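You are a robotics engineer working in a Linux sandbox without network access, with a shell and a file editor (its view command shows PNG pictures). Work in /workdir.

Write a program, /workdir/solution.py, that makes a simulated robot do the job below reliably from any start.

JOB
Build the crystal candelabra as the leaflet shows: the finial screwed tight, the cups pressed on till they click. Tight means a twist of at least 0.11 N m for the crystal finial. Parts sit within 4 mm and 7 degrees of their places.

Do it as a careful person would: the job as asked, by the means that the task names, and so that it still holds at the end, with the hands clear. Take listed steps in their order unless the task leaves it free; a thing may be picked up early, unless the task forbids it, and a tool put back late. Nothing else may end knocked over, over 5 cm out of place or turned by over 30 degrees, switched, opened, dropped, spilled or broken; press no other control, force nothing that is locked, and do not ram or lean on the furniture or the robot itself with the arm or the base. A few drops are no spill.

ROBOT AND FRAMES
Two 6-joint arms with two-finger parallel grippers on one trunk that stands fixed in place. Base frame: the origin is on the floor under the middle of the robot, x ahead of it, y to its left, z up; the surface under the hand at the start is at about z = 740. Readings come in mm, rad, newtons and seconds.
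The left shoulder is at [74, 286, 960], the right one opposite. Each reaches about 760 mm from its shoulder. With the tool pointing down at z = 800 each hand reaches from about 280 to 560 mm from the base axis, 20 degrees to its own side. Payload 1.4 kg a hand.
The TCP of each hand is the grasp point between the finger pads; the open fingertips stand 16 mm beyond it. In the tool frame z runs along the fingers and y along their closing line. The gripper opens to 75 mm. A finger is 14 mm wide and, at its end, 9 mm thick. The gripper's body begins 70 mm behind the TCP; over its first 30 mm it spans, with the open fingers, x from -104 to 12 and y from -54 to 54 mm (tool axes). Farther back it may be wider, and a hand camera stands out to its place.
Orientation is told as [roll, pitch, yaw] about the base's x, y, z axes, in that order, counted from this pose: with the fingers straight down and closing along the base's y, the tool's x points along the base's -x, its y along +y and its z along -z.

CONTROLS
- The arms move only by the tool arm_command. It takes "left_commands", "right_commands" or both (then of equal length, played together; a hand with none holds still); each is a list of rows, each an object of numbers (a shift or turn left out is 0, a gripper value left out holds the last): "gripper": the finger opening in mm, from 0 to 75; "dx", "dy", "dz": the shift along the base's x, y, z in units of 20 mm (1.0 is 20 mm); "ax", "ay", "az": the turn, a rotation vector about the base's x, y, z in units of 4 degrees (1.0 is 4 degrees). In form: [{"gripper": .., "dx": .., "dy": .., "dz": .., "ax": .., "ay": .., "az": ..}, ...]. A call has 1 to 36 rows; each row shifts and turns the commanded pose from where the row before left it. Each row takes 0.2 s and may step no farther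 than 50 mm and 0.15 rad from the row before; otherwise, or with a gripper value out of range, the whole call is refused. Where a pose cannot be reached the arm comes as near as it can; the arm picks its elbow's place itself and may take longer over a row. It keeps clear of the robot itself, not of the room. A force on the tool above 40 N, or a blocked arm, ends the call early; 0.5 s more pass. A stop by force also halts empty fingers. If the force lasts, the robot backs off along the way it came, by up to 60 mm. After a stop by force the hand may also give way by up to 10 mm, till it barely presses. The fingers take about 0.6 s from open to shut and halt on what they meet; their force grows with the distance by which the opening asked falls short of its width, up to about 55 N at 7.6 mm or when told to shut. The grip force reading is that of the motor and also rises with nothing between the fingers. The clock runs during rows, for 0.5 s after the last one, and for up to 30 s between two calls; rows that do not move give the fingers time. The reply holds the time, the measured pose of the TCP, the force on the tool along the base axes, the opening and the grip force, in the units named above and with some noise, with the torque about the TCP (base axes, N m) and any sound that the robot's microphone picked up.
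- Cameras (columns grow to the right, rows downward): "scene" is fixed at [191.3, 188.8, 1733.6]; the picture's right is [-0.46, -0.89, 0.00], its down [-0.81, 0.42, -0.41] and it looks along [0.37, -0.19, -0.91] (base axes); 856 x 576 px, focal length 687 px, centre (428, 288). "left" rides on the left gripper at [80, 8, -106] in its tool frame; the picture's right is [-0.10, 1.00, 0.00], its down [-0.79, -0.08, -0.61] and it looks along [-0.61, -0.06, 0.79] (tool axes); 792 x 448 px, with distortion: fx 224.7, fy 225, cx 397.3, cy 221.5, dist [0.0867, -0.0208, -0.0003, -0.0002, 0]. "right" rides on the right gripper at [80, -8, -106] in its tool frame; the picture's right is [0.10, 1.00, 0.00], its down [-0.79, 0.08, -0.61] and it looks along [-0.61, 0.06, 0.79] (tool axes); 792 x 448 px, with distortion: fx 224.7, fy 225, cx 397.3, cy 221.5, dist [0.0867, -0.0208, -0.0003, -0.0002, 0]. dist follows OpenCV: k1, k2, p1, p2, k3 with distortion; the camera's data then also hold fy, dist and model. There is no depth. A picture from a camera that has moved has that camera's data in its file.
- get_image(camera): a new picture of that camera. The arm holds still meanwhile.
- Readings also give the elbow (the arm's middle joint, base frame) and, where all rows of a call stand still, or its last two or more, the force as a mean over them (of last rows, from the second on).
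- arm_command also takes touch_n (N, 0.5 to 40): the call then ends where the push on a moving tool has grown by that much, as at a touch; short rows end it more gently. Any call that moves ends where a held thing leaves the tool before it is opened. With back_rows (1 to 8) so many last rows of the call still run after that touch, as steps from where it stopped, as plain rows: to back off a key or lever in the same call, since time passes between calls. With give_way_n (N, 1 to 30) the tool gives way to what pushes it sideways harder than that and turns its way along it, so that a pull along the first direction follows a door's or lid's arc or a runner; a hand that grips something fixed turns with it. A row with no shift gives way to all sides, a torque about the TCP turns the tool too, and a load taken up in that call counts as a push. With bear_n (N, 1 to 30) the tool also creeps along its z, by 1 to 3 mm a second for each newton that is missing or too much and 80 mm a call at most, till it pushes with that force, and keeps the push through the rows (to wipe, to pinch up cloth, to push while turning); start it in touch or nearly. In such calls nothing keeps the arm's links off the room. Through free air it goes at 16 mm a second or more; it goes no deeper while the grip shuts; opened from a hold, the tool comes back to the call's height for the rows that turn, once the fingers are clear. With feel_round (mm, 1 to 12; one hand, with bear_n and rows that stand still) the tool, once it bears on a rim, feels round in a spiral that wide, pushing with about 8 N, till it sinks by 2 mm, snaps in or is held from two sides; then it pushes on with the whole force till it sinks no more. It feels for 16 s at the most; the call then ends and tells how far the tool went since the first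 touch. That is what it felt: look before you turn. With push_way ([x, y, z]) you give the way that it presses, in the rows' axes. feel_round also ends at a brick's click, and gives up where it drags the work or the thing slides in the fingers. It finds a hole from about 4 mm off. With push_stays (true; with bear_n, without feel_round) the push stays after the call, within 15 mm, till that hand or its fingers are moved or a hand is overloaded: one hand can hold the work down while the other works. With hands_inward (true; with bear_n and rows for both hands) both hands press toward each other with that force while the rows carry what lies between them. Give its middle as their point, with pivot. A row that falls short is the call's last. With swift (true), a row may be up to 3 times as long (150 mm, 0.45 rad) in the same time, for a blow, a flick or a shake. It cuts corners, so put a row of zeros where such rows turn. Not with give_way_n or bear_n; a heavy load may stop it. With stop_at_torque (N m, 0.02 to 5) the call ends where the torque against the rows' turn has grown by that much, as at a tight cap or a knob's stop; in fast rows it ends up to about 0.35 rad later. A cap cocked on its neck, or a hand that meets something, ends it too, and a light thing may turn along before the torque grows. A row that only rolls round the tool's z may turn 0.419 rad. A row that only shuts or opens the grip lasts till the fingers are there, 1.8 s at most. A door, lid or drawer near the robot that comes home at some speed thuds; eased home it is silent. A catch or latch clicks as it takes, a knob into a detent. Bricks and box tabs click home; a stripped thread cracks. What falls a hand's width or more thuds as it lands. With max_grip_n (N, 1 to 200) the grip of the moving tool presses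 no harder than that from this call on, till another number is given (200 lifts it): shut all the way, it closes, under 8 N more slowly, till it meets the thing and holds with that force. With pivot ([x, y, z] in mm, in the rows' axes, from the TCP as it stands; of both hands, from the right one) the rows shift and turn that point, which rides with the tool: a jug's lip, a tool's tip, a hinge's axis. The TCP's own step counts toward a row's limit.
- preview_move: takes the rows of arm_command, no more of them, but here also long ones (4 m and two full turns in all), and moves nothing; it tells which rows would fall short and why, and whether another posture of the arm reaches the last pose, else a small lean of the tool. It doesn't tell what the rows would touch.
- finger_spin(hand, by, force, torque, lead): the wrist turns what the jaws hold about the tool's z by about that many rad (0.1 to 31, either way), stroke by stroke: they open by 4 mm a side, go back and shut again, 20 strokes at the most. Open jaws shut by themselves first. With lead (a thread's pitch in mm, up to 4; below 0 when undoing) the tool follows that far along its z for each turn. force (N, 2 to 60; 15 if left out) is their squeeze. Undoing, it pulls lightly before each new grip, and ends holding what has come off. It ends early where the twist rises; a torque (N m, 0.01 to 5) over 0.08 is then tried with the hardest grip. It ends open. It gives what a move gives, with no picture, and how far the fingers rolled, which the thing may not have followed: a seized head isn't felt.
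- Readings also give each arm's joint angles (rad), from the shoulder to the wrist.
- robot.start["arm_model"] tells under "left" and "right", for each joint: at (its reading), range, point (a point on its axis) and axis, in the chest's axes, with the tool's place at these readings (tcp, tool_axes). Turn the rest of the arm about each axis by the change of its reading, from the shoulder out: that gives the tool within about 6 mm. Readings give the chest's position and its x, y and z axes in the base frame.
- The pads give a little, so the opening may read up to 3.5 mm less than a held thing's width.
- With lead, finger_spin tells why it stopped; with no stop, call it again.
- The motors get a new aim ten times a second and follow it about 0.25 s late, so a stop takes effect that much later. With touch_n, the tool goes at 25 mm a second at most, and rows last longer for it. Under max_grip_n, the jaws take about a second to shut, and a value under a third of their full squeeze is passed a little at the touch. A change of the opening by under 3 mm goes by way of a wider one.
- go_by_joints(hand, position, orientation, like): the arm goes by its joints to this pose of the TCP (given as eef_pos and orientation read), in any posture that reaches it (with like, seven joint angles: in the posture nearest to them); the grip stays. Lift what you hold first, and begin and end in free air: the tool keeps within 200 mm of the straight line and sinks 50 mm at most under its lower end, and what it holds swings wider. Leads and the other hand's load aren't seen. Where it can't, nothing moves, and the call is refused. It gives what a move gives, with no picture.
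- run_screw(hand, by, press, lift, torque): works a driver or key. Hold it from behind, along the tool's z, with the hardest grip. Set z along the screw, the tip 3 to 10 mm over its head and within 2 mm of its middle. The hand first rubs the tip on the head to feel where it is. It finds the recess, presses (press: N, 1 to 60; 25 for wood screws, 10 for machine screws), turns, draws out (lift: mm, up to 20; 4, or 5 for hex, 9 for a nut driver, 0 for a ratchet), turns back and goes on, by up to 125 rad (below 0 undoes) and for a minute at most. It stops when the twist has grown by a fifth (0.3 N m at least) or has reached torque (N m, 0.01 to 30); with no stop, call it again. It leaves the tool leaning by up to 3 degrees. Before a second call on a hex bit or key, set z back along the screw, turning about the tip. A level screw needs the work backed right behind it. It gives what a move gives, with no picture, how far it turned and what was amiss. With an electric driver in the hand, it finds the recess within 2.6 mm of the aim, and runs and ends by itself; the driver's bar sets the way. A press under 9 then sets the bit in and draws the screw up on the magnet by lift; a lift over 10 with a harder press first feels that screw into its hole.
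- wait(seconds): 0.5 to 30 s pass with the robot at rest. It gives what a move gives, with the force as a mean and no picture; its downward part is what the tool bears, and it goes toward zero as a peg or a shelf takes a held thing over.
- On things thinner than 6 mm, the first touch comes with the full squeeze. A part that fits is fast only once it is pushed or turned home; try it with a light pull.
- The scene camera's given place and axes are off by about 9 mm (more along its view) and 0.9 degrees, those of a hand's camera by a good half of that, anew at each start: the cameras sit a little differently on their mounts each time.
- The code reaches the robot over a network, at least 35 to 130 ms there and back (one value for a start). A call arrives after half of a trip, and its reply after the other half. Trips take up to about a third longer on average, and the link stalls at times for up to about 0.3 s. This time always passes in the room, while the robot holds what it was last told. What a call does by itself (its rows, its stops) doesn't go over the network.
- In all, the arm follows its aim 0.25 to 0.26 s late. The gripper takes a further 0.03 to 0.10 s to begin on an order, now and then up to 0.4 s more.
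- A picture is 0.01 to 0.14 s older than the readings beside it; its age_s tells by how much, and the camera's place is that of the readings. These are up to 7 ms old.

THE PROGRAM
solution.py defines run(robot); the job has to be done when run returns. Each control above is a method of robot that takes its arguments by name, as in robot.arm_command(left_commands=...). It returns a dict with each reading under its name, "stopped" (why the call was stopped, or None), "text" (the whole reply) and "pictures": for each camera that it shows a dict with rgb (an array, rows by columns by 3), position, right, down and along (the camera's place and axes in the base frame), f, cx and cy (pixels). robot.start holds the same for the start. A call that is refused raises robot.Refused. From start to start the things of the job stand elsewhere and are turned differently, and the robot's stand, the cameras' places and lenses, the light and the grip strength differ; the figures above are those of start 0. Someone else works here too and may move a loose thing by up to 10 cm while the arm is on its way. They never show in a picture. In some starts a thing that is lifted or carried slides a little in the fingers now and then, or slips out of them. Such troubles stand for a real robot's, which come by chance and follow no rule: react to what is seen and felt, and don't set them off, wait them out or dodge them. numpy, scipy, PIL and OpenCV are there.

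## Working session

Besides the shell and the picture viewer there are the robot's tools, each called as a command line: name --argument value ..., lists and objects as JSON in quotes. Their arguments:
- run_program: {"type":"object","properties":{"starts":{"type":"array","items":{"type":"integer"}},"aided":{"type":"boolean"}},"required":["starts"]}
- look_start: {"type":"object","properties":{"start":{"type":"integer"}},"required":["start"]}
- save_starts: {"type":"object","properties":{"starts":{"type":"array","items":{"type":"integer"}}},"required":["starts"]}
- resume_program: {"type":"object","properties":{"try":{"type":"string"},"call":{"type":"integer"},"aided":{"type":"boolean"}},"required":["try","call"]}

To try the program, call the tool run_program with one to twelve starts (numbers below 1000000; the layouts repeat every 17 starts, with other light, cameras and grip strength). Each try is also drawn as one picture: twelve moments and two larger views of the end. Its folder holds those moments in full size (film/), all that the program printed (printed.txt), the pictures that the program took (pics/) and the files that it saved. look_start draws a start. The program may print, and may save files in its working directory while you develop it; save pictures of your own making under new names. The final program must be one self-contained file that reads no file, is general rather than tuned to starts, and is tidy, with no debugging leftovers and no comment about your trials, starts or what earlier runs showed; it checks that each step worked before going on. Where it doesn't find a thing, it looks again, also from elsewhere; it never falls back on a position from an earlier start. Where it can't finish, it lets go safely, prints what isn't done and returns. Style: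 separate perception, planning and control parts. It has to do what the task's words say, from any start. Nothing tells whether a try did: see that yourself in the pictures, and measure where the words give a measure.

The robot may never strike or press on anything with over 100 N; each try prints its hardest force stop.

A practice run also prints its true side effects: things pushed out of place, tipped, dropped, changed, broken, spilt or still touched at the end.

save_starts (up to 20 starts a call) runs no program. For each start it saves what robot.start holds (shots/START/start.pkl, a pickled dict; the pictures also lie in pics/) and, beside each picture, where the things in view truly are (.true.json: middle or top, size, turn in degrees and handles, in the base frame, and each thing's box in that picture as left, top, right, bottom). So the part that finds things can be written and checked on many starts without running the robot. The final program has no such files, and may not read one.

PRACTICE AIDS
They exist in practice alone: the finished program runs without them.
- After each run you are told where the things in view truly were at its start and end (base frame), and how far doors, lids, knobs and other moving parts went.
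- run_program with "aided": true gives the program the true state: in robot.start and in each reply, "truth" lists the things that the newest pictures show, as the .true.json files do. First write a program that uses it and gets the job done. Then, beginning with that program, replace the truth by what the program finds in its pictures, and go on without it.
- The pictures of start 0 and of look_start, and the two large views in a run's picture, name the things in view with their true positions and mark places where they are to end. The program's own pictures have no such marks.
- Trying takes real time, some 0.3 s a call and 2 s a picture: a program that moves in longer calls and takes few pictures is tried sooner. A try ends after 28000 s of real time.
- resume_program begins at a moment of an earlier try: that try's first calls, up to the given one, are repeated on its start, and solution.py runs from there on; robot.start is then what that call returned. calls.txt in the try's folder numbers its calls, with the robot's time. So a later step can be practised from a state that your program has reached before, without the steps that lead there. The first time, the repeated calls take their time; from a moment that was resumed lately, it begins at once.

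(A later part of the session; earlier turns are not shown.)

```bash
cd /workdir; cat src/38_scene.py src/35_find.py
```

```text
def is_held(thing):
    return isinstance(thing.parent, Gripper)


def crowded(body, things):
    """Whether one of the things takes up the room of this one."""
    for thing in things:
        x, y, z = unplace(body.world, place(thing.world, thing.kind.skin)).T
        within = np.hypot(x, y) < min(body.kind.radius, 60) - 5
        if (within & (z > 2) & (z < body.kind.height - 2)).any():
            return True
    return False


class Trouble(Exception):
    """A step did not work. The message says what was seen or felt."""


class Impasse(Exception):
    """There is no way on."""


class Scene:
    """What is known of the mat and the things on it, kept up to date from the hand cameras.

    Missing things are those whose place is not known. Upset ones have been lost at some time.
    """

    SEEN, SURELY_SEEN = 0.3, 0.45

    def __init__(self, link, arms):
        self.link, self.arms, self.mat = link, arms, None
        self.kit = [kind.body(np.eye(4)) for kind in (FOOT, RACK) + LEAFLET_ORDER
                    for _ in range(kind.count)]
        self.foot, self.rack, self.crown = (
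            next(thing for thing in self.kit if thing.kind is kind) for kind in (FOOT, RACK, CROWN))
        self.seats, self.holes = leaflet_seats(self.foot, self.crown), rack_holes(self.rack)
        self.missing, self.upset, self.refuted = list(self.kit), set(), []

    @property
    def things(self):
        """The things whose places are known."""
        missing = set(self.missing)
        return [thing for thing in self.kit if missing.isdisjoint(thing.lineage())]

    @property
    def level(self):
        return self.mat.position[2]

    def ground(self, points):
        """The height of the mat or the table under each of the points."""
        beside = (np.abs(unplace(self.mat.world, points)[:, :2]) > MAT_SIZE / 2 + 2).any(axis=1)
        return self.level - MAT_THICKNESS * beside

    def occupant(self, seat):
        for thing in self.kit:
            if thing.kind is seat.kind and thing.parent is seat.bearer:
                if np.linalg.norm(thing.position - seat.point()) < 20:
                    return thing
        return None

    def unfinished(self):
        """The seats that lack their part, or whose part is yet to be made fast.

        They come in the leaflet's order, and within a step from the far side to the near.
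        """
        seats = [seat for seat in self.seats for part in [self.occupant(seat)]
                 if not part or (seat.kind in (FINIAL, CUP) and not part.fixed)]
        return sorted(seats, key=lambda seat: (LEAFLET_ORDER.index(seat.kind),
                                               -np.linalg.norm(seat.point()[:2])))

    def seat_for(self, part):
        return next(seat for seat in self.unfinished() if seat.kind is part.kind)

    def spares(self, kind):
        return [thing for thing in self.things
                if thing.kind is kind and thing.parent in (None, self.rack)]

    def hands(self):
        return [piece for arm in self.arms for piece in arm.gripper.pieces]

    def views(self, arms):
        return [View(self.link.picture(arm.side), arm.gripper.camera) for arm in arms]

    def find_mat(self, views):
        """Fixes the common frame by the mat, as both hands see it."""
        rough = rough_mat(views, TABLE_HEIGHT)
        if rough is None:
            return False
        guesses = [arm.gripper.world for arm in self.arms]
        results = []
        for nudge in ((0, 0), (25, 0), (-25, 0), (0, 30), (0, -30)):
            mat = Body('mat', MAT, rough @ pose((*nudge, 0)))
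            for arm, guess in zip(self.arms, guesses):
                arm.gripper.world = guess
            loose = {mat: freedom(60, 0, 8, lift=12),
                     **{arm.gripper: freedom(6, 3, 3) for arm in self.arms}}
            outlines = fit(views, [mat], loose, (50, 30, 16, 8, 3), self.hands())
            results.append((min(outline.support(mat)[0] for outline in outlines), mat,
                            [(arm.gripper.world, arm.gripper.doubt) for arm in self.arms]))
            if results[-1][0] > 0.55:
                break
        support, mat, hands = max(results, key=first)
        for arm, guess, (frame, doubt) in zip(self.arms, guesses, hands):
            arm.gripper.world, arm.gripper.doubt = (frame if support > self.SEEN else guess), doubt
            if support > self.SEEN:
                arm.learn()
        self.mat = mat if support > self.SEEN else None
        return self.mat is not None

    def look(self, arms, loose=None, reaches=(10, 5, 3), guesses=None):
        """Takes a picture with each arm, and fits the hands and the loose things to them.

        Guesses lists, for some of the loose things, other poses on their bearers to start from.
        """
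        loose, guesses, views = loose or {}, guesses or {}, self.views(arms)
        hands = {arm.gripper: arm.doubt() for arm in arms}
        adrift = {*guesses, *(arm.gripper for arm in self.arms),
                  *(body for body, slack in loose.items() if slack[0] > 2)}
        unsure = [thing for thing in self.things if adrift.intersection(thing.lineage())]
        steady = [self.mat] + [thing for thing in self.things if thing not in unsure]
        wide = max(doubt[:3].max() + 200 * doubt[3:].max() for doubt in hands.values())
        fit(views, steady, hands, (30, 16, 8) if wide > 9 else (14, 7), self.hands() + unsure)
        for _ in range(2):
            for body, frames in guesses.items():
                others = self.hands() + [thing for thing in self.things if thing is not body]
                choose_guess(views, body, [body.local] + frames, loose[body], others)
            outlines = fit(views, [self.mat] + self.things, hands | loose, reaches, self.hands())
            gone = [thing for thing in self.things
                    if thing.parent is None and verdict(outlines, thing) < 0]
            if not [thing for thing in gone if self.follow(views, thing)]:
                break
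        for arm, outline in zip(arms, outlines):
            if outline.quality() > self.SEEN:
                arm.learn()
            arm.refresh()
        return outlines

    def follow(self, views, thing):
        """Looks round its old place for a thing that may have been moved. Tells if it is found."""
        if lean_of(thing.world) > 10 * DEG:
            return False
        others = [other for other in self.things if thing not in other.lineage()]
        floor = pose(thing.position, self.mat.world[:3, :3])
        found = self.strewn(views, thing.kind, [0], floor, (125, 125), others + self.hands())
        for score, body in sorted(found, key=first, reverse=True):
            if score > self.SURELY_SEEN and not crowded(body, others):
                self.adopt(thing, body)
                return True
        return False

    def snapshot(self, arm):
        """A view from where the arm is now, that stays valid when the arm has moved on."""
        view = self.look([arm])[0].view
        view.camera = Body('camera', world=view.camera.world)
        view.covers = [Body(piece.name, piece.solids, piece.world) for piece in self.hands()
                       if piece is not arm.gripper.camera]
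        return view

    def strewn(self, views, kind, leans, floor, area, others):
        """Bodies of the kind that may lie within an area about the floor's origin, with scores.

        Upright ones are favoured, and so is the rack, which its load hides in part.
        """
        blinds = [blind_spots(view, others) for view in views]
        places = grid(kind, floor, area)
        places[:, 2] = self.ground(places)
        return [(score + 0.03 * (lean == 0) + 0.06 * (kind is RACK), body) for lean in leans
                for score, body in candidates(views, blinds, kind, places, others, lean)]

    def seated(self, views, seat):
        """A body in the seat, after its score."""
        body = seat.kind.body(seat.frame())
        body.rest_on(seat.bearer)
        yaws = np.arange(0, seat.kind.yaw_period or 1e-6, 10 * DEG)
        guesses = [body.local @ upright(0, 0, 0, yaw) for yaw in yaws]
        slack = freedom(0.7, 0.7, 5 * (len(yaws) > 1), lift=3 if seat in self.seats else 0.3)
        return choose_guess(views, body, guesses, slack, self.things), body

    def take_stock(self, views, least, fallen):
        """Checks the loose things against the views, and seeks those that are missing.

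        A find needs the least score. Only with fallen are things sought that are not upright.
        """
        if self.rack in self.things:
            self.follow(views, self.rack)
        for thing in self.kit:
            threaded = thing.kind in BEADS and thing.parent is self.foot
            if thing in self.things and not (thing.fixed or threaded or is_held(thing)):
                others = [other for other in self.things if other is not thing]
                outlines = fit(views, [thing], {thing: freedom(1, lift=0)}, (4, 3), others)
                if verdict(outlines, thing) and mean_support(outlines, thing) < self.SEEN:
                    self.lose(thing)
        for group in ((FOOT,), (RACK,), (CROWN,), (DROP, CANDLE), BEADS + (FINIAL, CUP)):
            found = []
            for kind in {thing.kind for thing in self.missing if thing.kind in group}:
                found += [self.seated(views, seat) for seat in self.vacancies(kind)]
                if fallen or not kind.sunk:
                    found += self.strewn(views, kind, kind.rests if fallen else [0], self.mat.world,
                                         MAT_SIZE / 2 + (110 if fallen else 40), self.things)
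            found = [(score - self.discredit(body), body) for score, body in found]
            for score, body in sorted(found, key=first, reverse=True):
                thing = next((thing for thing in self.missing if thing.kind is body.kind), None)
                if thing and score > least and (body.parent or not crowded(body, self.things)):
                    self.adopt(thing, body)

    def vacancies(self, kind):
        """The empty holes for the kind, and its empty seats if the work has got as far as them."""
        due = self.unfinished()
        reached = LEAFLET_ORDER[:LEAFLET_ORDER.index(due[0].kind) + 1] if due else LEAFLET_ORDER
        return [seat for seat in self.holes + (self.seats if kind in reached else [])
                if seat.kind is kind and seat.bearer in self.things and not self.occupant(seat)]

    def discredit(self, body):
        """What it counts against a find that a closer look has shown nothing there before."""
        return 0.08 * sum(kind is body.kind and alike(kind, frame, body.world)
                          for kind, frame in self.refuted)

    def adopt(self, thing, body):
        """Takes the body that was found for the thing. The round foot keeps the mat's axes."""
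        axes = (self.mat if thing is self.foot else body).world[:3, :3]
        thing.parent = body.parent
        thing.world = pose(body.position, axes)
        if thing in self.missing:
            self.missing.remove(thing)

    def assign(self, part, seat):
        """Takes the part to be sitting in the seat from now on."""
        if part.parent is not seat.bearer:
            yaw = yaw_of(inverse(seat.frame()) @ part.world)
            part.rest_on(seat.bearer, seat.local @ upright(0, 0, 0, yaw))

    def lose(self, thing):
        """Gives up what is known of the thing's place, so that it is sought anew."""
        if not is_held(thing):
            self.refuted.append((thing.kind, thing.world))
        thing.rest_on(None)
        self.upset.add(thing)
        if thing not in self.missing:
            self.missing.append(thing)
def calibrate_mount(gripper, views):
    """Finds where the camera truly sits on the hand, from the outlines of the open fingers."""
    camera, marks = gripper.camera, gripper.fingers + [gripper.rail]
    stated, results = gripper.stated_mount, []
    for x, z in ((0, 0), (-7, 0), (7, 0), (0, -9), (0, 9), (-7, 9), (7, 9), (-7, -9), (7, -9)):
        camera.local = shifted(stated, (x, 0, z))
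        outlines = fit(views, marks, {camera: freedom(6, 0.4, 0.4)}, (40, 20, 10, 4), clear=True)
        results.append((min(mean_support(outlines, mark) for mark in marks), camera.local))
    camera.local = pose(max(results, key=first)[1][:3, 3], stated[:3, :3])
    outlines = fit(views, marks, {camera: freedom(6, 0.4, 0.4)}, (5, 3), clear=True)
    return min(mean_support(outlines, finger) for finger in gripper.fingers)


def rough_mat(views, height):
    """The pose at which a mat of its size covers the most felt in the views, or None."""
    points = []
    for view in views:
        mask = np.uint8(view.colours['felt'] > 0.6)
        mask = cv2.morphologyEx(mask, cv2.MORPH_OPEN, np.ones((5, 5)))
        rows, columns = np.nonzero(mask[::3, ::3])
        if len(rows):
            points.append(view.on_level(3 * np.c_[columns, rows], height)[:, :2])
    if sum(map(len, points)) < 300:
        return None
    points, cell, best = np.vstack(points), 8.0, (0, None)
    middle, bins = np.median(points, axis=0), np.arange(-75.5, 76) * cell
    for yaw in np.arange(-90, 90, 3) * DEG:
        axes = turn(UP * yaw)[:2, :2]
        felt = np.float32(np.histogram2d(*((points - middle) @ axes).T, bins)[0] > 0)
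        cover = cv2.blur(felt, tuple(int(n) for n in MAT_SIZE[::-1] / cell))
        cover = cv2.GaussianBlur(cover, (0, 0), 2)
        if cover.max() > best[0]:
            centre = (np.array(np.unravel_index(cover.argmax(), cover.shape)) - 75) * cell
            best = (cover.max(), upright(*middle + axes @ centre, height, yaw))
    return best[1]


def sweep(view, body, places, blind, tolerance):
    """With the body at each place: how many rim points the view bears out, and should show."""
    found, expected = np.zeros((2, len(places)))
    home = body.world
    tiles = np.unique(np.round(places[:, :2] / 80), axis=0, return_inverse=True)[1].ravel()
    for tile in np.unique(tiles):
        chosen = np.nonzero(tiles == tile)[0]
        body.world = pose(places[chosen].mean(axis=0), home[:3, :3])
        outline = Outline(view, [body], spacing=4, clear=len(body.solids) < 3)
        rim = np.nonzero(outline.rim & (outline.colour != ''))[0]
        rim = rim[::len(rim) // 70 + 1]
        if not len(rim):
            continue
        pixels = view.project(outline.points[rim] + (places[chosen] - body.position)[:, None])
        reach = 1 + tolerance * np.linalg.norm(outline.rate[rim], axis=1, keepdims=True)
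        across = outline.normal[rim] * reach
        inner, outer = view.read(view.rgb, pixels - across), view.read(view.rgb, pixels + across)
        contrast = ((inner - outer) ** 2).sum(axis=2)
        trust = contrast / (contrast + (8 + 0.1 * inner.mean(axis=2)) ** 2)
        for colour in set(outline.colour[rim]):
            mine = outline.colour[rim] == colour
            inside = view.read(view.colours[colour], (pixels - across)[:, mine])
            outside = view.read(view.colours[colour], (pixels + across)[:, mine])
            trust[:, mine] *= inside * (1 - 0.7 * outside)
        seen = view.shows(pixels) * (1 - view.read(blind, pixels))
        found[chosen], expected[chosen] = (trust * seen).sum(axis=1), seen.sum(axis=1)
    body.world = home
    return found, expected


def blind_spots(view, bodies):
    """An image that is 1 where one of the bodies stands before the mat."""
    step = 4
    pixels = np.stack(np.meshgrid(*(np.arange(0, n, step) + 1.5 for n in view.size)), -1)
    ends = view.camera.position + 2000 * unit(view.rays(pixels))
    hidden = view.hidden(ends, bodies).reshape(pixels.shape[:2])
    return cv2.resize(np.float32(hidden), tuple(view.size))


def coverage(views, blinds, marks, places):
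    """For the marks, points with a colour each, shifted to each place: the share that show it."""
    found, expected = np.zeros((2, len(places)))
    for view, blind in zip(views, blinds):
        for point, colour in marks:
            pixels = view.project(places + point)
            u, v = np.clip(pixels.round(), 0, view.size - 1).astype(int).T
            seen = view.shows(pixels) * (1 - blind[v, u])
            found += seen * view.colours[colour][v, u]
            expected += seen
    return found / (expected + 0.25 * len(marks))


def marks_in(kind, frame, count):
    """So many points inside a thing of the kind in that pose, each with its colour."""
    marks = [(point, solid.colour) for solid in kind.solids if solid.colour
             for point in place(frame, solid.centre + 0.6 * (solid.skin() - solid.centre))]
    return [marks[int(i)] for i in np.linspace(0, len(marks) - 1, count + 2)[1:-1]]


def grid_step(kind):
    return float(np.clip(kind.radius / 15, 3, 7))


def grid(kind, floor, area):
    """Places on the floor, within a half length and a half width of its origin."""
    x, y = np.meshgrid(*(np.arange(-half, half, grid_step(kind)) for half in area))
    return place(floor, np.c_[x.ravel(), y.ravel(), np.zeros(x.size)])


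def attitudes(kind, lean):
    """The poses that a thing of the kind can have over a place, with that lean."""
    if np.sin(lean) > 0.1:
        yaws = np.arange(0, 2 * np.pi, 10 / kind.height)
    else:
        yaws = np.arange(0, kind.yaw_period or 1e-6, grid_step(kind) / kind.radius)
    return [upright(0, 0, 0, yaw) @ kind.resting(lean) for yaw in yaws]


def likely_poses(views, blinds, kind, places, frames):
    """Of a kind's poses over the places, those that suit the views best, each with its score."""
    if len(frames) > 1:
        main = kind.solids[-1 if kind is FINIAL else 0]
        middle = UP * place(frames[0], main.centre)[2]
        fitting = coverage(views, blinds, [(middle, main.colour)], places)
        if main.colour == 'pale':
            fitting *= coverage(views, blinds, [(middle, 'odd')], places)
        places = places[np.argsort(-fitting)[:700]]
    count = 24 if kind.yaw_period else 8
    covered = np.array([coverage(views, blinds, marks_in(kind, frame, count), places)
                        for frame in frames])
    least = 0.22 if kind.sunk else 0.3
    if len(frames) > 1:
        least = np.sort(covered, axis=None)[-40 if kind.yaw_period else -3000]
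    guesses = []
    for frame, likely in zip(frames, covered >= least):
        if likely.any():
            origins = places[likely] + frame[:3, 3]
            found, expected = np.sum([sweep(view, kind.body(frame), origins, blind,
                                            0.55 * grid_step(kind))
                                      for view, blind in zip(views, blinds)], axis=0)
            scores = found / (expected + 12)
            guesses += [(scores[i], pose(origins[i], frame[:3, :3]))
                        for i in np.argsort(-scores)[:900]]
    return sorted(guesses, key=first, reverse=True)


def alike(kind, a, b):
    """Whether two poses of a thing are too close to be worth trying both."""
    apart = np.linalg.norm(kind.middle(a) - kind.middle(b))
    return apart < np.clip(kind.radius, 14, 40) and a[:3, 2] @ b[:3, 2] > 0.9


def candidates(views, blinds, kind, places, others, lean=0.0):
    """Bodies of the kind, with that lean on one of the places, each with how well it is seen."""
    frames = attitudes(kind, lean)
    slack = freedom(grid_step(kind), 0, 5 * (len(frames) > 1), lift=0)
    results, tried = [], []
    for score, frame in likely_poses(views, blinds, kind, places, frames):
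        if len(results) >= 3 * kind.count + 4 or score < 0.12:
            break
        if not any(alike(kind, frame, other) for other in tried):
            fits = []
            for reaches in [(6, 3), (24, 12, 6, 3)] if kind.yaw_period else [(6, 3)]:
                body = kind.body(frame)
                outlines = fit(views, [body], {body: slack}, reaches, others)
                fits.append(((score + mean_support(outlines, body)) / 2, body))
            results.append(max(fits, key=first))
            tried += [frame, results[-1][1].world]
    return results


def slips_of(part):
    """Poses in the hand that a part may have after sliding down between the pads."""
    return [inverse(part.parent.world) @ raised(part.world, -slid) for slid in (4, 8, 12, 17, 23)]


def topplings_of(part):
    """Other poses in which a part on the floor could be resting at the same place."""
    kind = part.kind
    middle = kind.middle(part.world)
    floor = upright(*middle[:2], kind.lowest(part.world), azimuth(part.world[:3, 2]))
    if kind.height > 4 * kind.radius:
        return [turned(part.world, UP * np.pi, middle)]
    return [floor @ upright(0, 0, 0, yaw) @ kind.resting(lean) for lean in kind.rests
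            for yaw in np.arange(0, 360 if np.sin(lean) > 0.1 else 1, 45) * DEG]
```

```bash
cd /workdir; cat src/30_fit.py src/40_arm_model.py
```

```text
# ======================================================================= perception

# How much it counts against an edge that the same colour goes on beyond it.
SAME_COLOUR = {'dark': 0.97, 'pale': 0.3}


def step_up(value, low, high):
    return np.clip((value - low) / (high - low), 0, 1)


class View:
    """One picture, with the body that stands for its camera and those that cover part of it."""

    def __init__(self, picture, camera):
        self.camera, self.covers = camera, []
        self.rgb = picture['rgb'].astype(np.float32)
        self.size = np.array(self.rgb.shape[1::-1])
        self.focal = np.array([picture['f'], picture.get('fy', picture['f'])])
        self.middle = np.array([picture['cx'], picture['cy']]) - 0.5
        self.lens = np.array(picture.get('dist', np.zeros(5)), float)
        self.colours = self._classify()

    def _classify(self):
        """For each of the kit's colours, how well each pixel matches it, from 0 to 1.

        Odd is whatever stands out from its surroundings.
        """
        smooth = cv2.GaussianBlur(self.rgb, (0, 0), 0.6) + 3
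        red, green, blue = np.moveaxis(np.log(smooth), 2, 0)
        warm, purple, light = red - blue, (red + blue) / 2 - green, smooth.max(axis=2)
        pale = (light < 245) & (np.abs(purple) < 0.12) & (warm < 0.4) & (warm > -0.15)
        pale &= light >= np.percentile(light[pale], 75) if pale.any() else False
        white = np.median(light[pale]) if pale.any() else 180.0
        if pale.any():
            warm = warm - np.clip(np.median(warm[pale]), 0.05, 0.3)
            purple = purple - np.clip(np.median(purple[pale]), -0.08, 0.03)
        glare = step_up(light, 235, 250)
        black = step_up(light / white, 0.2, 0.13)
        felt = step_up(purple, 0.1, 0.2) * step_up(warm, 0.3, 0.15) * step_up(warm, -0.6, -0.45)
        dim = step_up(light / white, 0.55, 0.4) * step_up(np.abs(warm), 0.4, 0.25) * (1 - felt)
        coarse = cv2.resize(np.uint8(self.rgb), tuple(self.size // 4), interpolation=cv2.INTER_AREA)
        around = cv2.resize(cv2.medianBlur(coarse, 19), tuple(self.size)).astype(np.float32)
        return {
            'odd': step_up(np.abs(np.log((smooth + 7) / (around + 10))).max(axis=2), 0.08, 0.25),
            'felt': felt,
            'gold': np.maximum(step_up(warm, 0.45, 0.7) * step_up(purple, 0.08, 0.0), 0.4 * glare),
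            'wood': step_up(warm, 0.25, 0.45) * step_up(purple, 0.12, 0.04),
            'pink': step_up(purple, 0.2, 0.32) * step_up(warm, 0.15, 0.3),
            'dark': np.maximum(dim, black),
            'pale': step_up(purple, 0.22, 0.12) * step_up(warm, 0.5, 0.3),
        }

    def project(self, points):
        """Pixels of world points; far outside the picture for points beyond the lens's field."""
        local = unplace(self.camera.world, points)
        depth = np.maximum(local[..., 2], 1e-3)
        x, y = local[..., 0] / depth, local[..., 1] / depth
        square = x * x + y * y
        k1, k2, p1, p2 = self.lens[:4]
        gain = 1 + square * (k1 + k2 * square)
        pixels = np.stack([x * gain + 2 * p1 * x * y + p2 * (square + 2 * x * x),
                           y * gain + 2 * p2 * x * y + p1 * (square + 2 * y * y)], -1)
        return np.where(square[..., None] < 3.3, pixels * self.focal + self.middle, -1e4)

    def pixel_rates(self, points):
        """How the pixels change with the points: an array of 2 x 3 matrices."""
        base = self.project(points)
        return np.stack([self.project(points + 0.01 * axis) - base for axis in np.eye(3)], -1) * 100

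    def rays(self, pixels):
        matrix = np.array([[self.focal[0], 0, self.middle[0]], [0, self.focal[1], self.middle[1]],
                           [0, 0, 1]])
        flat = cv2.undistortPointsIter(np.array(pixels, float).reshape(-1, 1, 2), matrix, self.lens,
                                       None, None, (cv2.TERM_CRITERIA_COUNT, 20, 0))[:, 0]
        return np.c_[flat, np.ones(len(flat))] @ self.camera.world[:3, :3].T

    def on_level(self, pixels, height):
        rays = self.rays(pixels)
        eye = self.camera.position
        return eye + rays * ((height - eye[2]) / np.minimum(rays[:, 2], -1e-3))[:, None]

    def shows(self, pixels, border=3):
        return ((pixels > border) & (pixels < self.size - 1 - border)).all(axis=-1)

    def read(self, image, pixels):
        """The image's values at the pixels, an array of rows by columns by 2."""
        pixels = pixels.astype(np.float32)
        return cv2.remap(image, pixels[..., 0], pixels[..., 1], cv2.INTER_LINEAR,
                         borderMode=cv2.BORDER_REPLICATE)

    def hidden(self, points, bodies, owners=None):
        bodies = [None if body is self.camera else body for body in [*bodies, *self.covers]]
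        return behind(self.camera.position, points, bodies, owners)


def behind(viewpoint, points, bodies, owners=None):
    """Which of the points lie behind one of the bodies. Owners tells whose point each is."""
    hidden = np.zeros(len(points), bool)
    distance = np.linalg.norm(points - viewpoint, axis=1)
    for index, body in enumerate(bodies):
        if body is None:
            continue
        frame = body.world
        eye, local = unplace(frame, viewpoint), unplace(frame, points)
        rays = (local - eye) / distance[:, None]
        own = owners == index if owners is not None else np.zeros(len(points), bool)
        for solid in body.solids:
            if solid.hollow:
                continue
            offset = solid.centre - eye
            along = np.clip(rays @ offset, 0, distance)
            near = offset @ offset - 2 * along * (rays @ offset) + along ** 2
            near = (near < (solid.radius + 3) ** 2) & ~hidden
            for chosen, grow in ((near & own, -0.3), (near & ~own, 1.2)):
                if chosen.any():
                    ends = local[chosen] - rays[chosen] * (1.0 if grow < 0 else 6.0)
                    hidden[chosen] = solid.hides(eye, ends, grow)
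    return hidden


class Outline:
    """The edges that a view should show of the bodies, as points with normals in the picture."""

    def __init__(self, view, bodies, others=(), spacing=3.5, clear=False):
        self.view, self.bodies = view, list(bodies)
        rows, self.solids = [np.zeros((0, 11))], []
        for index, body in enumerate(self.bodies):
            frame = body.world
            eye = unplace(frame, view.camera.position)
            for solid in body.solids:
                if solid.slack is None:
                    continue
                away = max(np.linalg.norm(solid.centre - eye), 60)
                parts = solid.outline(eye, spacing * away / view.focal[0])
                labels = np.tile((index, len(self.solids)), (len(parts[0]), 1))
                self.solids.append(solid)
                rows.append(np.c_[place(frame, parts[0]), parts[1] @ frame[:3, :3].T,
                                  parts[2] @ frame[:3, :3].T, labels])
        rows = np.vstack(rows)
        rows = rows[view.shows(view.project(rows[:, :3]))]
        if not clear:
            rows = rows[~view.hidden(rows[:, :3], self.bodies + list(others), rows[:, 9])]
        self.points, self.owner, self.solid = rows[:, :3], *rows[:, 9:].T.astype(int)
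        self.pixels, rates = view.project(self.points), view.pixel_rates(self.points)
        self.normal = unit(np.einsum('nij,nj->ni', rates, rows[:, 3:6])[:, ::-1] * (1, -1))
        self.rate = np.einsum('ni,nij->nj', self.normal, rates)
        side = np.einsum('nj,nj->n', self.rate, rows[:, 6:9])
        self.normal[side < 0] *= -1
        self.rate[side < 0] *= -1
        self.rim = side != 0
        slack = np.array([self.solids[k].slack for k in self.solid])
        self.noise = np.hypot(0.4, slack * np.linalg.norm(self.rate, axis=1))
        self.colour = np.array([self.solids[k].colour or '' for k in self.solid])
        self.frames = [body.world for body in self.bodies]
        self.found = self.trust = self.weights = None

    def evidence(self, reach):
        """Offsets along the normals, and how much each looks like the edge that is sought."""
        offsets = np.arange(-reach - 1, reach + 1.01, 0.5)
        if not len(self.points):
            return offsets[2:-2], *np.zeros((2, 0, len(offsets) - 4))
        line = self.pixels[:, None] + offsets[:, None] * self.normal[:, None]
        beside = 1.3 * self.normal[:, None, ::-1] * (1, -1)
        profile = sum(self.view.read(self.view.rgb, line + k * beside) for k in (-1, 0, 1)) / 3
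        change = np.linalg.norm(profile[:, 3:] - profile[:, :-3], axis=2)
        contrast = (change[:, 1:] + change[:, :-1]) / 2
        level = 5 + 0.06 * profile[:, 2:-2].mean(axis=2)
        trust = contrast ** 2 / (contrast ** 2 + level ** 2)
        trust *= np.sqrt(contrast / (contrast.max(axis=1, keepdims=True) + 1e-6))
        line = line[:, 2:-2]
        for colour, match in self.view.colours.items():
            chosen = (self.colour == colour) & self.rim
            if chosen.any():
                depth = 1.8 * self.normal[chosen, None]
                inside = self.view.read(match, line[chosen] - depth)
                outside = self.view.read(match, line[chosen] + depth)
                goes_on = SAME_COLOUR.get(colour, 0.6) * outside * inside
                trust[chosen] *= (0.1 + 0.9 * inside) * (1 - goes_on)
        return offsets[2:-2], contrast, trust * self.view.shows(line, 1)

    def search(self, reach, keep=4):
        """Finds the best few edges across each point."""
        offsets, contrast, trust = self.evidence(reach)
        before, here, after = contrast[:, :-2], contrast[:, 1:-1], contrast[:, 2:]
        trust = trust[:, 1:-1] * ((here > before) & (here >= after))
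        curvature = np.minimum(before - 2 * here + after, -1e-6)
        peak = offsets[1:-1] + 0.25 * (before - after) / curvature
        best = np.argsort(-trust, axis=1)[:, :keep]
        self.found = np.clip(np.take_along_axis(peak, best, 1), -reach, reach)
        self.trust = np.take_along_axis(trust, best, 1)

    def misfit(self, blur):
        """With the bodies where they are now: the points, their pixel errors and their weights."""
        points = self.points.copy()
        for index, body in enumerate(self.bodies):
            chosen = self.owner == index
            points[chosen] = place(body.world @ inverse(self.frames[index]), points[chosen])
        moved = np.einsum('ni,ni->n', self.view.project(points) - self.pixels, self.normal)
        errors = self.found - moved[:, None]
        odds = self.trust * np.exp(-0.5 * errors ** 2 / (blur ** 2 + self.noise[:, None] ** 2))
        total = odds.sum(axis=1) + 1e-12
        return points, (odds * errors).sum(axis=1) / total, total / (total + 0.15)

    def jacobian(self, points, body):
        """How the points' pixels move across the edges with a step of the body."""
        sign = np.array([body in other.lineage() for other in self.bodies], float)[self.owner]
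        sign -= body in self.view.camera.lineage()
        return sign[:, None] * np.c_[self.rate, np.cross(points - body.position, self.rate)]

    def settle(self):
        """Notes how well the picture bears out each point, with the bodies where they are now."""
        self.weights = self.misfit(0.6)[2]

    def quality(self):
        return self.weights.sum() / (len(self.weights) + 1)

    def support(self, body):
        """The share of the body's expected edges that the picture bears out, and their number."""
        weights = self.weights[self.owner == self.bodies.index(body)]
        return (weights.mean() if len(weights) else 0.0), len(weights)


def freedom(shift, lean_deg=0.0, yaw_deg=0.0, lift=None):
    """How far a body may be from where it is thought to be, as one standard deviation."""
    lift = shift if lift is None else lift
    return np.maximum([shift, shift, lift, lean_deg * DEG, lean_deg * DEG, yaw_deg * DEG], 1e-5)


def fit(views, bodies, loose, reaches=(7, 3), others=(), clear=False):
    """Moves the loose bodies until the outlines match the views. Returns the outlines.

    The others only hide things. With clear, nothing does.
    """
    start = {body: body.local for body in loose}
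    prior = np.concatenate(list(loose.values())) ** -2.0
    for reach in reaches:
        outlines = [Outline(view, bodies, others, clear=clear) for view in views]
        for outline in outlines:
            outline.search(reach)
        for blur in np.geomspace(reach / 2, max(reach / 8, 0.5), 6):
            drift = [difference(body.world, (body.parent.world if body.parent else np.eye(4))
                                @ start[body]) for body in loose]
            matrix, vector = np.diag(prior), -prior * np.concatenate(drift)
            for outline in outlines:
                points, errors, weights = outline.misfit(blur)
                jacobian = np.hstack([outline.jacobian(points, body) for body in loose])
                weighted = jacobian.T * weights / (3 * outline.noise ** 2 + blur ** 2)
                matrix += weighted @ jacobian
                vector += weighted @ errors
            steps = np.linalg.solve(matrix, vector).reshape(-1, 6)
            for body, step in sorted(zip(loose, steps), key=lambda pair: -len(pair[0].lineage())):
                body.world = stepped(body.world, step)
    for body, deviation in zip(loose, np.sqrt(np.diag(np.linalg.inv(matrix))).reshape(-1, 6)):
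        body.doubt = deviation
    for outline in outlines:
        outline.settle()
    return outlines


def mean_support(outlines, body):
    """How well all the views together bear the body out, from 0 to 1."""
    shares, counts = np.array([outline.support(body) for outline in outlines]).T
    return shares @ counts / (counts.sum() + 8)


def verdict(outlines, body):
    """1 if the views show the body, -1 if they show that it is not there, 0 if they can't tell."""
    shares, counts = np.array([outline.support(body) for outline in outlines]).T
    if counts.sum() < 16:
        return 0
    usual = np.array([outline.quality() for outline in outlines])
    ratio = shares @ counts / (usual @ counts)
    return 1 if ratio > 0.72 else -1 if ratio < 0.58 else 0


def choose_guess(views, body, guesses, slack, others):
    """Fits the body from each guess at its pose, leaves it at the best and returns its support.

    The first guess is the expected one. It stands unless another is clearly better.
    """
    results = []
    for guess in guesses:
        body.local = guess
        support = mean_support(fit(views, [body], {body: slack}, (9, 4), others), body)
        results.append((support + 0.04 * (not results), body.local))
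        if results[0][0] > 0.72:
            break
    support, body.local = max(results, key=first)
    return support
# ================================================================== model of an arm


class Chain:
    """An arm's joints, as the robot describes them."""

    def __init__(self, start, side):
        model = start['arm_model'][side]
        self.used = np.nonzero(np.any(model['axis'], axis=1))[0]
        chest = pose(start['chest position'], np.array(start['chest axes']).T)
        self.rest = np.array(model['at'])[self.used]
        self.low, self.high = np.array(model['range'])[self.used].T
        self.points = place(chest, model['point'])[self.used]
        self.axes = unit(np.array(model['axis'])[self.used] @ chest[:3, :3].T)
        self.tool = chest @ pose(model['tcp'], turn(rotvec_of(np.array(model['tool_axes']).T)))

    def forward(self, angles):
        """The tool's pose, its Jacobian, and a point on each joint's axis."""
        rotation, shift = np.eye(3), np.zeros(3)
        points, axes = np.zeros((2, len(angles), 3))
        for i, change in enumerate(angles - self.rest):
            points[i], axes[i] = rotation @ self.points[i] + shift, rotation @ self.axes[i]
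            rotation = rotation @ turn(self.axes[i] * change)
            shift = points[i] - rotation @ self.points[i]
        tool = pose(shift, rotation) @ self.tool
        return tool, np.c_[np.cross(axes, tool[:3, 3] - points), axes].T, points

    def solve(self, goal, angles):
        """The joint angles nearest to the given ones that reach the goal, or None."""
        scale = np.repeat([1, 200], 3)
        for _ in range(25):
            tool, jacobian, _ = self.forward(angles)
            error, jacobian = difference(goal, tool) * scale, jacobian * scale[:, None]
            if np.abs(error).max() < 0.3:
                return angles
            step = np.linalg.solve(jacobian.T @ jacobian + 20 * np.eye(6), jacobian.T @ error)
            moved = np.clip(angles + step / max(1, 2 * np.abs(step).max()), self.low, self.high)
            if np.abs(moved - angles).max() < 1e-4:
                break
            angles = moved
        return None

    def margin(self, angles):
        """How far the nearest joint is from its stop, or the elbow from being stretched out."""
        return min((angles - self.low).min(), (self.high - angles).min(), angles[2] - 0.35)


class Deviation:
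    """How the hand's true pose differs from the motors' reading, learnt from the pictures.

    A Kalman filter holds the big joints' backlash, the joints' offsets, their sag, the offsets of
    hand and base, and a remainder that counts only near the pose of the last picture. Flanks
    tells for each big joint, from -1 to 1, on which side of its backlash it stands.
    """

    BACKLASH = np.array([1.0, 0.6, 0.5]) / 1000
    LASTING = np.r_[0.6 * BACKLASH, np.full(6, 2 * DEG), 0.005, 0.005, 0.02, np.full(3, 4),
                    np.full(3, DEG), np.full(3, 8)]
    PASSING = freedom(0.9, 0.2, 0.2)
    LINK_WEIGHTS = np.array([0, 12.7, 9.8, 3.9, 3.9, 6.9])

    def __init__(self, chain):
        self.chain, self.seen_at, self.flanks = chain, np.eye(4), np.zeros(3)
        self.state = np.r_[self.BACKLASH, np.zeros(len(self.LASTING) + 3)]
        self.covariance = np.diag(np.r_[self.LASTING, self.PASSING] ** 2)

    def _model(self, angles):
        tool, jacobian, points = self.chain.forward(angles)
        centres = (points + np.vstack([points[1:], tool[:3, 3]])) / 2
        torques = [self.LINK_WEIGHTS[i:] @ np.cross(centres[i:] - points[i], -UP)
                   @ jacobian[3:, i] / 1000 for i in (1, 2, 3)]
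        rates = np.hstack([-jacobian[:, :3] * self.flanks, jacobian, jacobian[:, 1:4] * torques,
                           np.kron(np.eye(2), tool[:3, :3]), np.eye(6, 3), np.eye(6)])
        away = np.linalg.norm(difference(tool, self.seen_at) * np.repeat([1, 200], 3))
        keep = np.r_[np.ones(len(self.LASTING)), np.full(6, np.exp(-away / 120))]
        covariance = self.covariance * np.outer(keep, keep)
        covariance[-6:, -6:] += np.diag((1.02 - keep[-1] ** 2) * self.PASSING ** 2)
        return tool, rates, self.state * keep, covariance

    def at(self, angles):
        """The step from the read pose to the true one, and its standard deviation."""
        _, rates, state, covariance = self._model(angles)
        return rates @ state, np.sqrt(np.diag(rates @ covariance @ rates.T))

    def learn(self, angles, step, doubt):
        self.seen_at, rates, state, covariance = self._model(angles)
        noise = np.diag(doubt ** 2 + freedom(0.1, 0.02, 0.02) ** 2)
        gain = covariance @ rates.T @ np.linalg.inv(rates @ covariance @ rates.T + noise)
        self.state = state + gain @ (step - rates @ state)
        self.covariance = covariance - gain @ rates @ covariance
```

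```bash
cd /workdir; cat src/60_control.py; cut -c1-260 runs/034_start206/dev.log | grep -v '^[0-9]* t' | head -60
```

```text
# ========================================================================== control


class Resistance(Trouble):
    """A turn has ended at the torque that was asked for."""


class Link:
    """The robot, its latest readings, whether it has heard a click, and if its arms came near."""

    def __init__(self, robot):
        self.robot, self.readings = robot, robot.start
        self.clicked, self.near_misses = False, 0

    def _take(self, reply):
        self.readings = reply
        self.near_misses += 'other arm' in reply['text']
        self.clicked |= any(line.startswith('heard') and ('snap' in line or 'click' in line)
                            for line in reply['text'].split('\n'))

    def command(self, **arguments):
        """Returns why the move ended early or fell short, if it did."""
        try:
            self._take(self.robot.arm_command(**arguments))
        except self.robot.Refused as refusal:
            raise Trouble(f'the robot refused a move: {refusal}')
        short = [line for line in self.readings['text'].split('\n') if 'out of reach' in line]
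        return self.readings['stopped'] or ' '.join(short)

    def wait(self, seconds):
        self._take(self.robot.wait(seconds=seconds))

    def picture(self, camera):
        return self.robot.get_image(camera=camera)['pictures'][camera]


class Arm:
    """One arm. It takes true poses in the scene's frame and allows for its own errors."""

    MAX_ROWS, ROW_KEYS = 36, ('dx', 'dy', 'dz', 'ax', 'ay', 'az')
    ROW_UNITS = np.repeat([20, 4 * DEG], 3)
    STIFFNESS = np.array([80.0, 80, 80, 10, 10, 10])
    FRICTION_LAG = np.array([3.5, 8.5, 7, 10, 3, 3]) / 1000

    def __init__(self, link, side):
        self.link, self.side = link, side
        self.chain = Chain(link.readings, side)
        self.shoulder = self.chain.points[0]
        self.deviation = Deviation(self.chain)
        self.aim, self.lead = self.reading, np.zeros(6)
        picture = link.readings['pictures'][side]
        axes = turn(rotvec_of(np.array([picture[key] for key in ('right', 'down', 'along')]).T))
        self.gripper = Gripper(side, self.reading, pose(picture['position'], axes))

    def read(self, name):
        return np.array(self.link.readings[f'{self.side}_{name}'], float)

    @property
    def reading(self):
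        return pose(self.read('eef_pos'),
                    Rotation.from_euler('xyz', self.read('orientation')).as_matrix() @ FINGERS_DOWN)

    @property
    def angles(self):
        return self.read('joint angles')[self.chain.used]

    @property
    def width(self):
        return float(self.read('width'))

    def refresh(self):
        self.gripper.world = stepped(self.reading, self.deviation.at(self.angles)[0])
        self.gripper.open_to(self.width)

    def doubt(self):
        return 1.5 * self.deviation.at(self.angles)[1] + freedom(0.7, 0.15, 0.15)

    def learn(self):
        """Takes the gripper's present pose as what a picture has shown."""
        self.deviation.learn(self.angles, difference(self.gripper.world, self.reading),
                             self.gripper.doubt)

    def _solve(self, hand):
        """The reading and the joint angles at which the hand truly has that pose."""
        angles = self.angles
        for _ in range(2):
            reading = stepped(hand, -self.deviation.at(angles)[0])
            solved = self.chain.solve(reading, angles)
            if solved is None:
                return reading, None
            angles = solved
        return stepped(hand, -self.deviation.at(angles)[0]), angles

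    def margin(self, hand):
        """How much room the joints have with the hand in that pose; negative if out of reach."""
        reading = stepped(hand, -difference(self.gripper.world, self.reading))
        angles = self.chain.solve(reading, self.angles)
        return -1.0 if angles is None else self.chain.margin(angles)

    def skin(self, hand, opening=None):
        """Points on the hand and the forearm, with the hand in that pose."""
        points = place(hand, self.gripper.skin(self.width if opening is None else opening))
        angles = self._solve(hand)[1]
        if angles is None:
            return points
        elbow, wrist = self.chain.forward(angles)[2][2:4]
        return np.vstack([points, tube(elbow, wrist, 50).skin()])

    def _joint_step(self, angles, change):
        return difference(self.chain.forward(angles + change)[0], self.chain.forward(angles)[0])

    def _windup(self, angles, push):
        """How far the joints' aims must lead for the hand to push straight down with that force."""
        return -push / 1000 * self.chain.forward(angles)[1][2] / self.STIFFNESS

    def spring(self, push):
        """The step by which the aim must lead for the hand to push down with that force."""
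        return self._joint_step(self.angles, self._windup(self.angles, push))

    def _track_play(self, last_steps, motion):
        """Keeps up with how far each joint's aim leads it, and with the flanks of the backlash."""
        jacobian, deviation = self.chain.forward(self.angles)[1], self.deviation
        for change in np.linalg.solve(jacobian, last_steps.T).T:
            self.lead = np.clip(self.lead + change, -self.FRICTION_LAG, self.FRICTION_LAG)
        if np.linalg.norm(motion[:3]) < 12 and np.linalg.norm(motion[3:]) < 2 * DEG:
            change = np.linalg.solve(jacobian[:3, :3], motion[:3])
            deviation.flanks = np.clip(deviation.flanks + change / deviation.BACKLASH, -1, 1)
        else:
            deviation.flanks = (self.lead / self.FRICTION_LAG)[:3]

    def play(self, aims, grip=None, **options):
        """Sends one row for each aim."""
        while aims:
            batch, aims = aims[:self.MAX_ROWS], aims[self.MAX_ROWS:]
            steps = np.array([difference(b, a) for a, b in zip([self.aim] + batch, batch)])
            rows = [dict(zip(self.ROW_KEYS, row)) for row in (steps / self.ROW_UNITS).tolist()]
            if grip is not None:
                rows[0]['gripper'] = float(np.clip(grip, 0, FULL_OPENING))
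            before = self.reading
            stopped = self.link.command(**{f'{self.side}_commands': rows}, **options)
            self._track_play(steps[-4:], difference(self.reading, before))
            self.aim = self.reading if stopped else batch[-1]
            self.refresh()
            if stopped:
                raise (Resistance if 'torque grew' in stopped else Trouble)(
                    f'the {self.side} hand stopped: {stopped}')

    def move(self, poses, pace=30.0, grip=None, push=0.0, corners=False, **options):
        """Goes through the poses by at most pace a row, aiming ahead by what friction holds back.

        Push is the downward force to exert on the way. With corners, it halts at each pose.
        """
        aims, before = [self.aim], self.angles
        for hand in poses:
            reading, angles = self._solve(hand)
            if angles is not None:
                lag = np.clip(angles - before, -self.FRICTION_LAG, self.FRICTION_LAG)
                lead = self._joint_step(angles, lag + self._windup(angles, push))
                reading = stepped(reading, lead)
                before = angles
            aims += aims[-1:] * (corners and len(aims) > 1) + between(aims[-1], reading, pace)
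        if len(aims) > 3:
            aims.insert(-1, stepped(aims[-2], 0.7 * difference(aims[-1], aims[-2])))
            aims.insert(1, stepped(aims[0], 0.3 * difference(aims[1], aims[0])))
        self.play(aims[1:], grip, **options)

    def _stiff_rates(self, body):
        """How a body that rides on the hand shifts with each of the arm's three stiff joints."""
        jacobian = self.chain.forward(self.angles)[1][:, :3]
        return jacobian[:3] + np.cross(jacobian[3:].T, body.position - self.gripper.position).T

    def inch(self, body, shift, pace=8.0, boldness=0.6):
        """Shifts such a body a little, taking up that share of the joints' play on the way."""
        rates = self._stiff_rates(body)
        change = np.linalg.solve(rates, shift)
        worthwhile = np.abs(change) * np.linalg.norm(rates, axis=0) > 0.3
        change += boldness * worthwhile * (np.sign(change) * self.FRICTION_LAG[:3] - self.lead[:3])
        goal = stepped(self.aim, self._joint_step(self.angles, np.r_[change, 0, 0, 0]))
        self.play(between(self.aim, goal, pace) + [goal])

    def steer(self, body, goal, sideways, upwards=1.5):
        """Lets such a body glide down until it is that near the goal, working against friction.

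        A joint that has overshot takes up less of its play the next time.
        """
        origin = self.aim[:3, 3] + goal - body.position
        boldness, ways = np.full(3, 0.6), np.zeros(3)
        for _ in range(16):
            error = goal - body.position
            if np.linalg.norm(error[:2]) < sideways and abs(error[2]) < upwards:
                return
            if np.linalg.norm(self.aim[:3, 3] + error - origin) > 22:
                break
            rise = max(error[2], -3) if abs(error[2]) > upwards else min(error[2], 0)
            shift = np.r_[error[:2], rise]
            way = np.sign(np.linalg.solve(self._stiff_rates(body), shift))
            boldness[way * ways < 0] *= 0.6
            self.inch(body, shift, boldness=boldness)
            ways = way
        if np.linalg.norm((goal - body.position) / (sideways, sideways, upwards)) > 2.5:
            raise Trouble(f'the {self.side} hand does not get to its place')

    def set_grip(self, width, **options):
        self.play([self.aim], width, **options)
  LOOK 1 cpu0.3 l q0.68/196 d[ 6.8  7.7 -2.7 -1.2 -0.9 -0.9]
  LOOK 2 cpu0.3 l q0.69/238 d[-3.3  0.2  0.3  0.   0.2  0.1]
  LOOK 3 cpu0.3 r q0.31/207 d[-32.3   9.3 -12.7   1.7  -9.7  -0.1]
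  LOOK 4 cpu0.3 r q0.03/226 d[0. 0. 0. 0. 0. 0.]
## stock ['foot', 'pink barrel bead', 'crystal finial', 'pink crystal drop', 'pink crystal drop', 'pink crystal drop', 'pink crystal drop', 'white taper candle', 'white taper candle', 'white taper candle'] [('rack', [511.0, -235.0, 741.0], 0), ('bead', [398.0,
follow candle cup [ 427.  -157.2  740.7] False [ 427.  -157.2  740.7]
follow candle cup [ 428.7 -317.6  740.7] False [ 428.7 -317.6  740.7]
follow candle cup [ 426.3 -212.7  740.7] False [ 426.3 -212.7  740.7]
follow candle cup [ 648.4 -134.8  740.7] False [ 648.4 -134.8  740.7]
  LOOK 5 cpu3.7 l q0.53/770 d[ 1.4  0.2  4.   0.6 -0.8  0.1]
     LOW rack@511,-235:0.32/135 cup@427,-157:0.12/29 cup@429,-318:0.16/23 cup@426,-213:0.21/24 cup@648,-135:0.22/25
## follow rack [ 511.1 -234.9  740.7] True [ 533.6 -241.2  740.7]
## follow candle cup [ 427.  -157.2  740.7] True [ 453.  -265.1  740.7]
## follow candle cup [ 428.7 -317.6  740.7] True [ 454.7 -210.2  740.7]
## follow candle cup [ 426.3 -212.7  740.7] True [ 455.9 -154.4  740.7]
  LOOK 6 cpu5.9 l q0.70/671 d[-2.7  1.6 -2.7  0.3  0.2 -0.1]
  LOOK 7 cpu0.7 l q0.65/632 d[ 1.5 -0.7  0.7  0.1  0.2  0.1]
follow rhinestone spacer [396.3 220.5 740.7] False [396.3 220.5 740.7]
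## follow candle cup [ 454.7 -210.2  740.7] True [ 416.4 -320.1  740.7]
follow crystal ball bead [397.8 295.5 740.7] False [397.8 295.5 740.7]
follow rhinestone spacer [396.3 220.5 740.7] False [396.3 220.5 740.7]
  LOOK 8 cpu3.0 r q0.04/811 d[0. 0. 0. 0. 0. 0.]
     LOW bead@398,295:0.08/17 spacer@396,220:0.06/18 cup@456,-154:0.16/54
## follow crystal ball bead [397.8 295.5 740.7] True [330.5 303.8 732.7]
## follow rhinestone spacer [396.3 220.5 740.7] True [336.4 226.  732.7]
  LOOK 9 cpu2.2 r q0.32/619 d[-6.   6.   3.7 -3.1 -0.3  2.5]
  LOOK 10 cpu0.9 r q0.09/606 d[0. 0. 0. 0. 0. 0.]
follow rack [ 533.6 -241.2  740.7] False [ 533.6 -241.2  740.7]
## stock ['pink crystal drop', 'pink crystal drop', 'pink crystal drop', 'pink crystal drop', 'white taper candle', 'white taper candle', 'candle cup', 'white taper candle'] [('foot', [498.0, -8.0, 741.0], 0), ('bead', [395.0, 150.0, 741.0], 0), ('finial', [38
follow rack [ 533.1 -240.   740.7] False [ 533.1 -240.   740.7]
## follow crystal ball bead [330.8 304.3 732.7] True [397.4 296.4 740.7]
## follow rhinestone spacer [337.  226.  732.7] True [396.5 220.8 740.7]
follow rack [ 533.1 -240.   740.7] False [ 533.1 -240.   740.7]
  LOOK 11 cpu6.2 l q0.67/667 d[ 2.6  1.6  0.5 -0.7 -0.2 -0.1]
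     LOW rack@533,-240:0.30/65 cup@647,-137:0.33/20
  LOOK 12 cpu0.7 l q0.71/637 d[ 1.7 -0.   0.8 -0.   0.2  0.1]
  LOOK 13 cpu0.8 l q0.69/694 d[-0.5  0.4 -0.8  0.2  0.1 -0.1]
     LOW cup@452,-264:0.32/21
## follow crystal finial [ 379.6 -231.   740.7] True [ 433.1 -204.2  740.7]
  LOOK 14 cpu1.6 r q0.27/624 d[-8.3  5.3 -6.3  1.5 -4.3 -0.5]
     LOW foot@498,-8:0.17/107 crown@547,227:0.18/62
## follow foot [498.   -7.6 740.7] True [471.3  12.8 740.7]
## follow candle cup [ 455.2 -153.9  740.7] True [ 425.1 -147.2  740.7]
  LOOK 15 cpu1.8 r q0.25/552 d[  6.2 -13.8  -1.4   4.5  -0.2   0.8]
     LOW rack@533,-240:0.21/197 cup@425,-147:0.14/68
follow rhinestone spacer [396.5 220.8 740.7] False [396.5 220.8 740.7]
## follow pink barrel bead [395.  150.1 740.7] True [340.  168.8 732.7]
follow crystal ball bead [397.4 296.4 740.7] False [397.4 296.4 740.7]
follow rhinestone spacer [396.5 220.8 740.7] False [396.5 220.8 740.7]
  LOOK 16 cpu2.5 r q0.27/671 d[ 1.6 -0.9  2.2  0.9 -2.7  0.2]
     LOW bead@397,296:0.07/19 spacer@396,221:0.06/21
follow rack [ 533.1 -240.   740.7] False [ 533.1 -240.   740.7]
## stock ['pink crystal drop', 'foot'] [('drop', [516.0, -202.0, 753.0], 1), ('drop', [514.0, -147.0, 753.0], 3), ('drop', [519.0, -260.0, 752.0], 1), ('candle', [592.0, -200.0, 749.0], 1), ('candle', [609.0, -135.0, 741.0], 0), ('cup', [433.0, -315.0, 741.0],
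## follow rack [ 518.  -232.   740.7] True [ 530.2 -230.   740.7]
follow crystal finial [ 432.2 -204.1  740.7] False [ 432.2 -204.1  740.7]
## follow candle cup [ 424.4 -147.8  740.7] True [ 452.8 -147.   740.7]
follow crystal finial [ 432.2 -204.1  740.7] False [ 432.2 -204.1  740.7]
follow candle cup [ 430.2 -260.4  740.7] False [ 430.2 -260.4  740.7]
follow white taper candle [ 609.  -134.6  740.7] False [ 609.  -134.6  740.7]
  LOOK 17 cpu7.8 l q0.63/884 d[-0.7 -2.2 -0.8  0.2 -0.3 -0.1]
```

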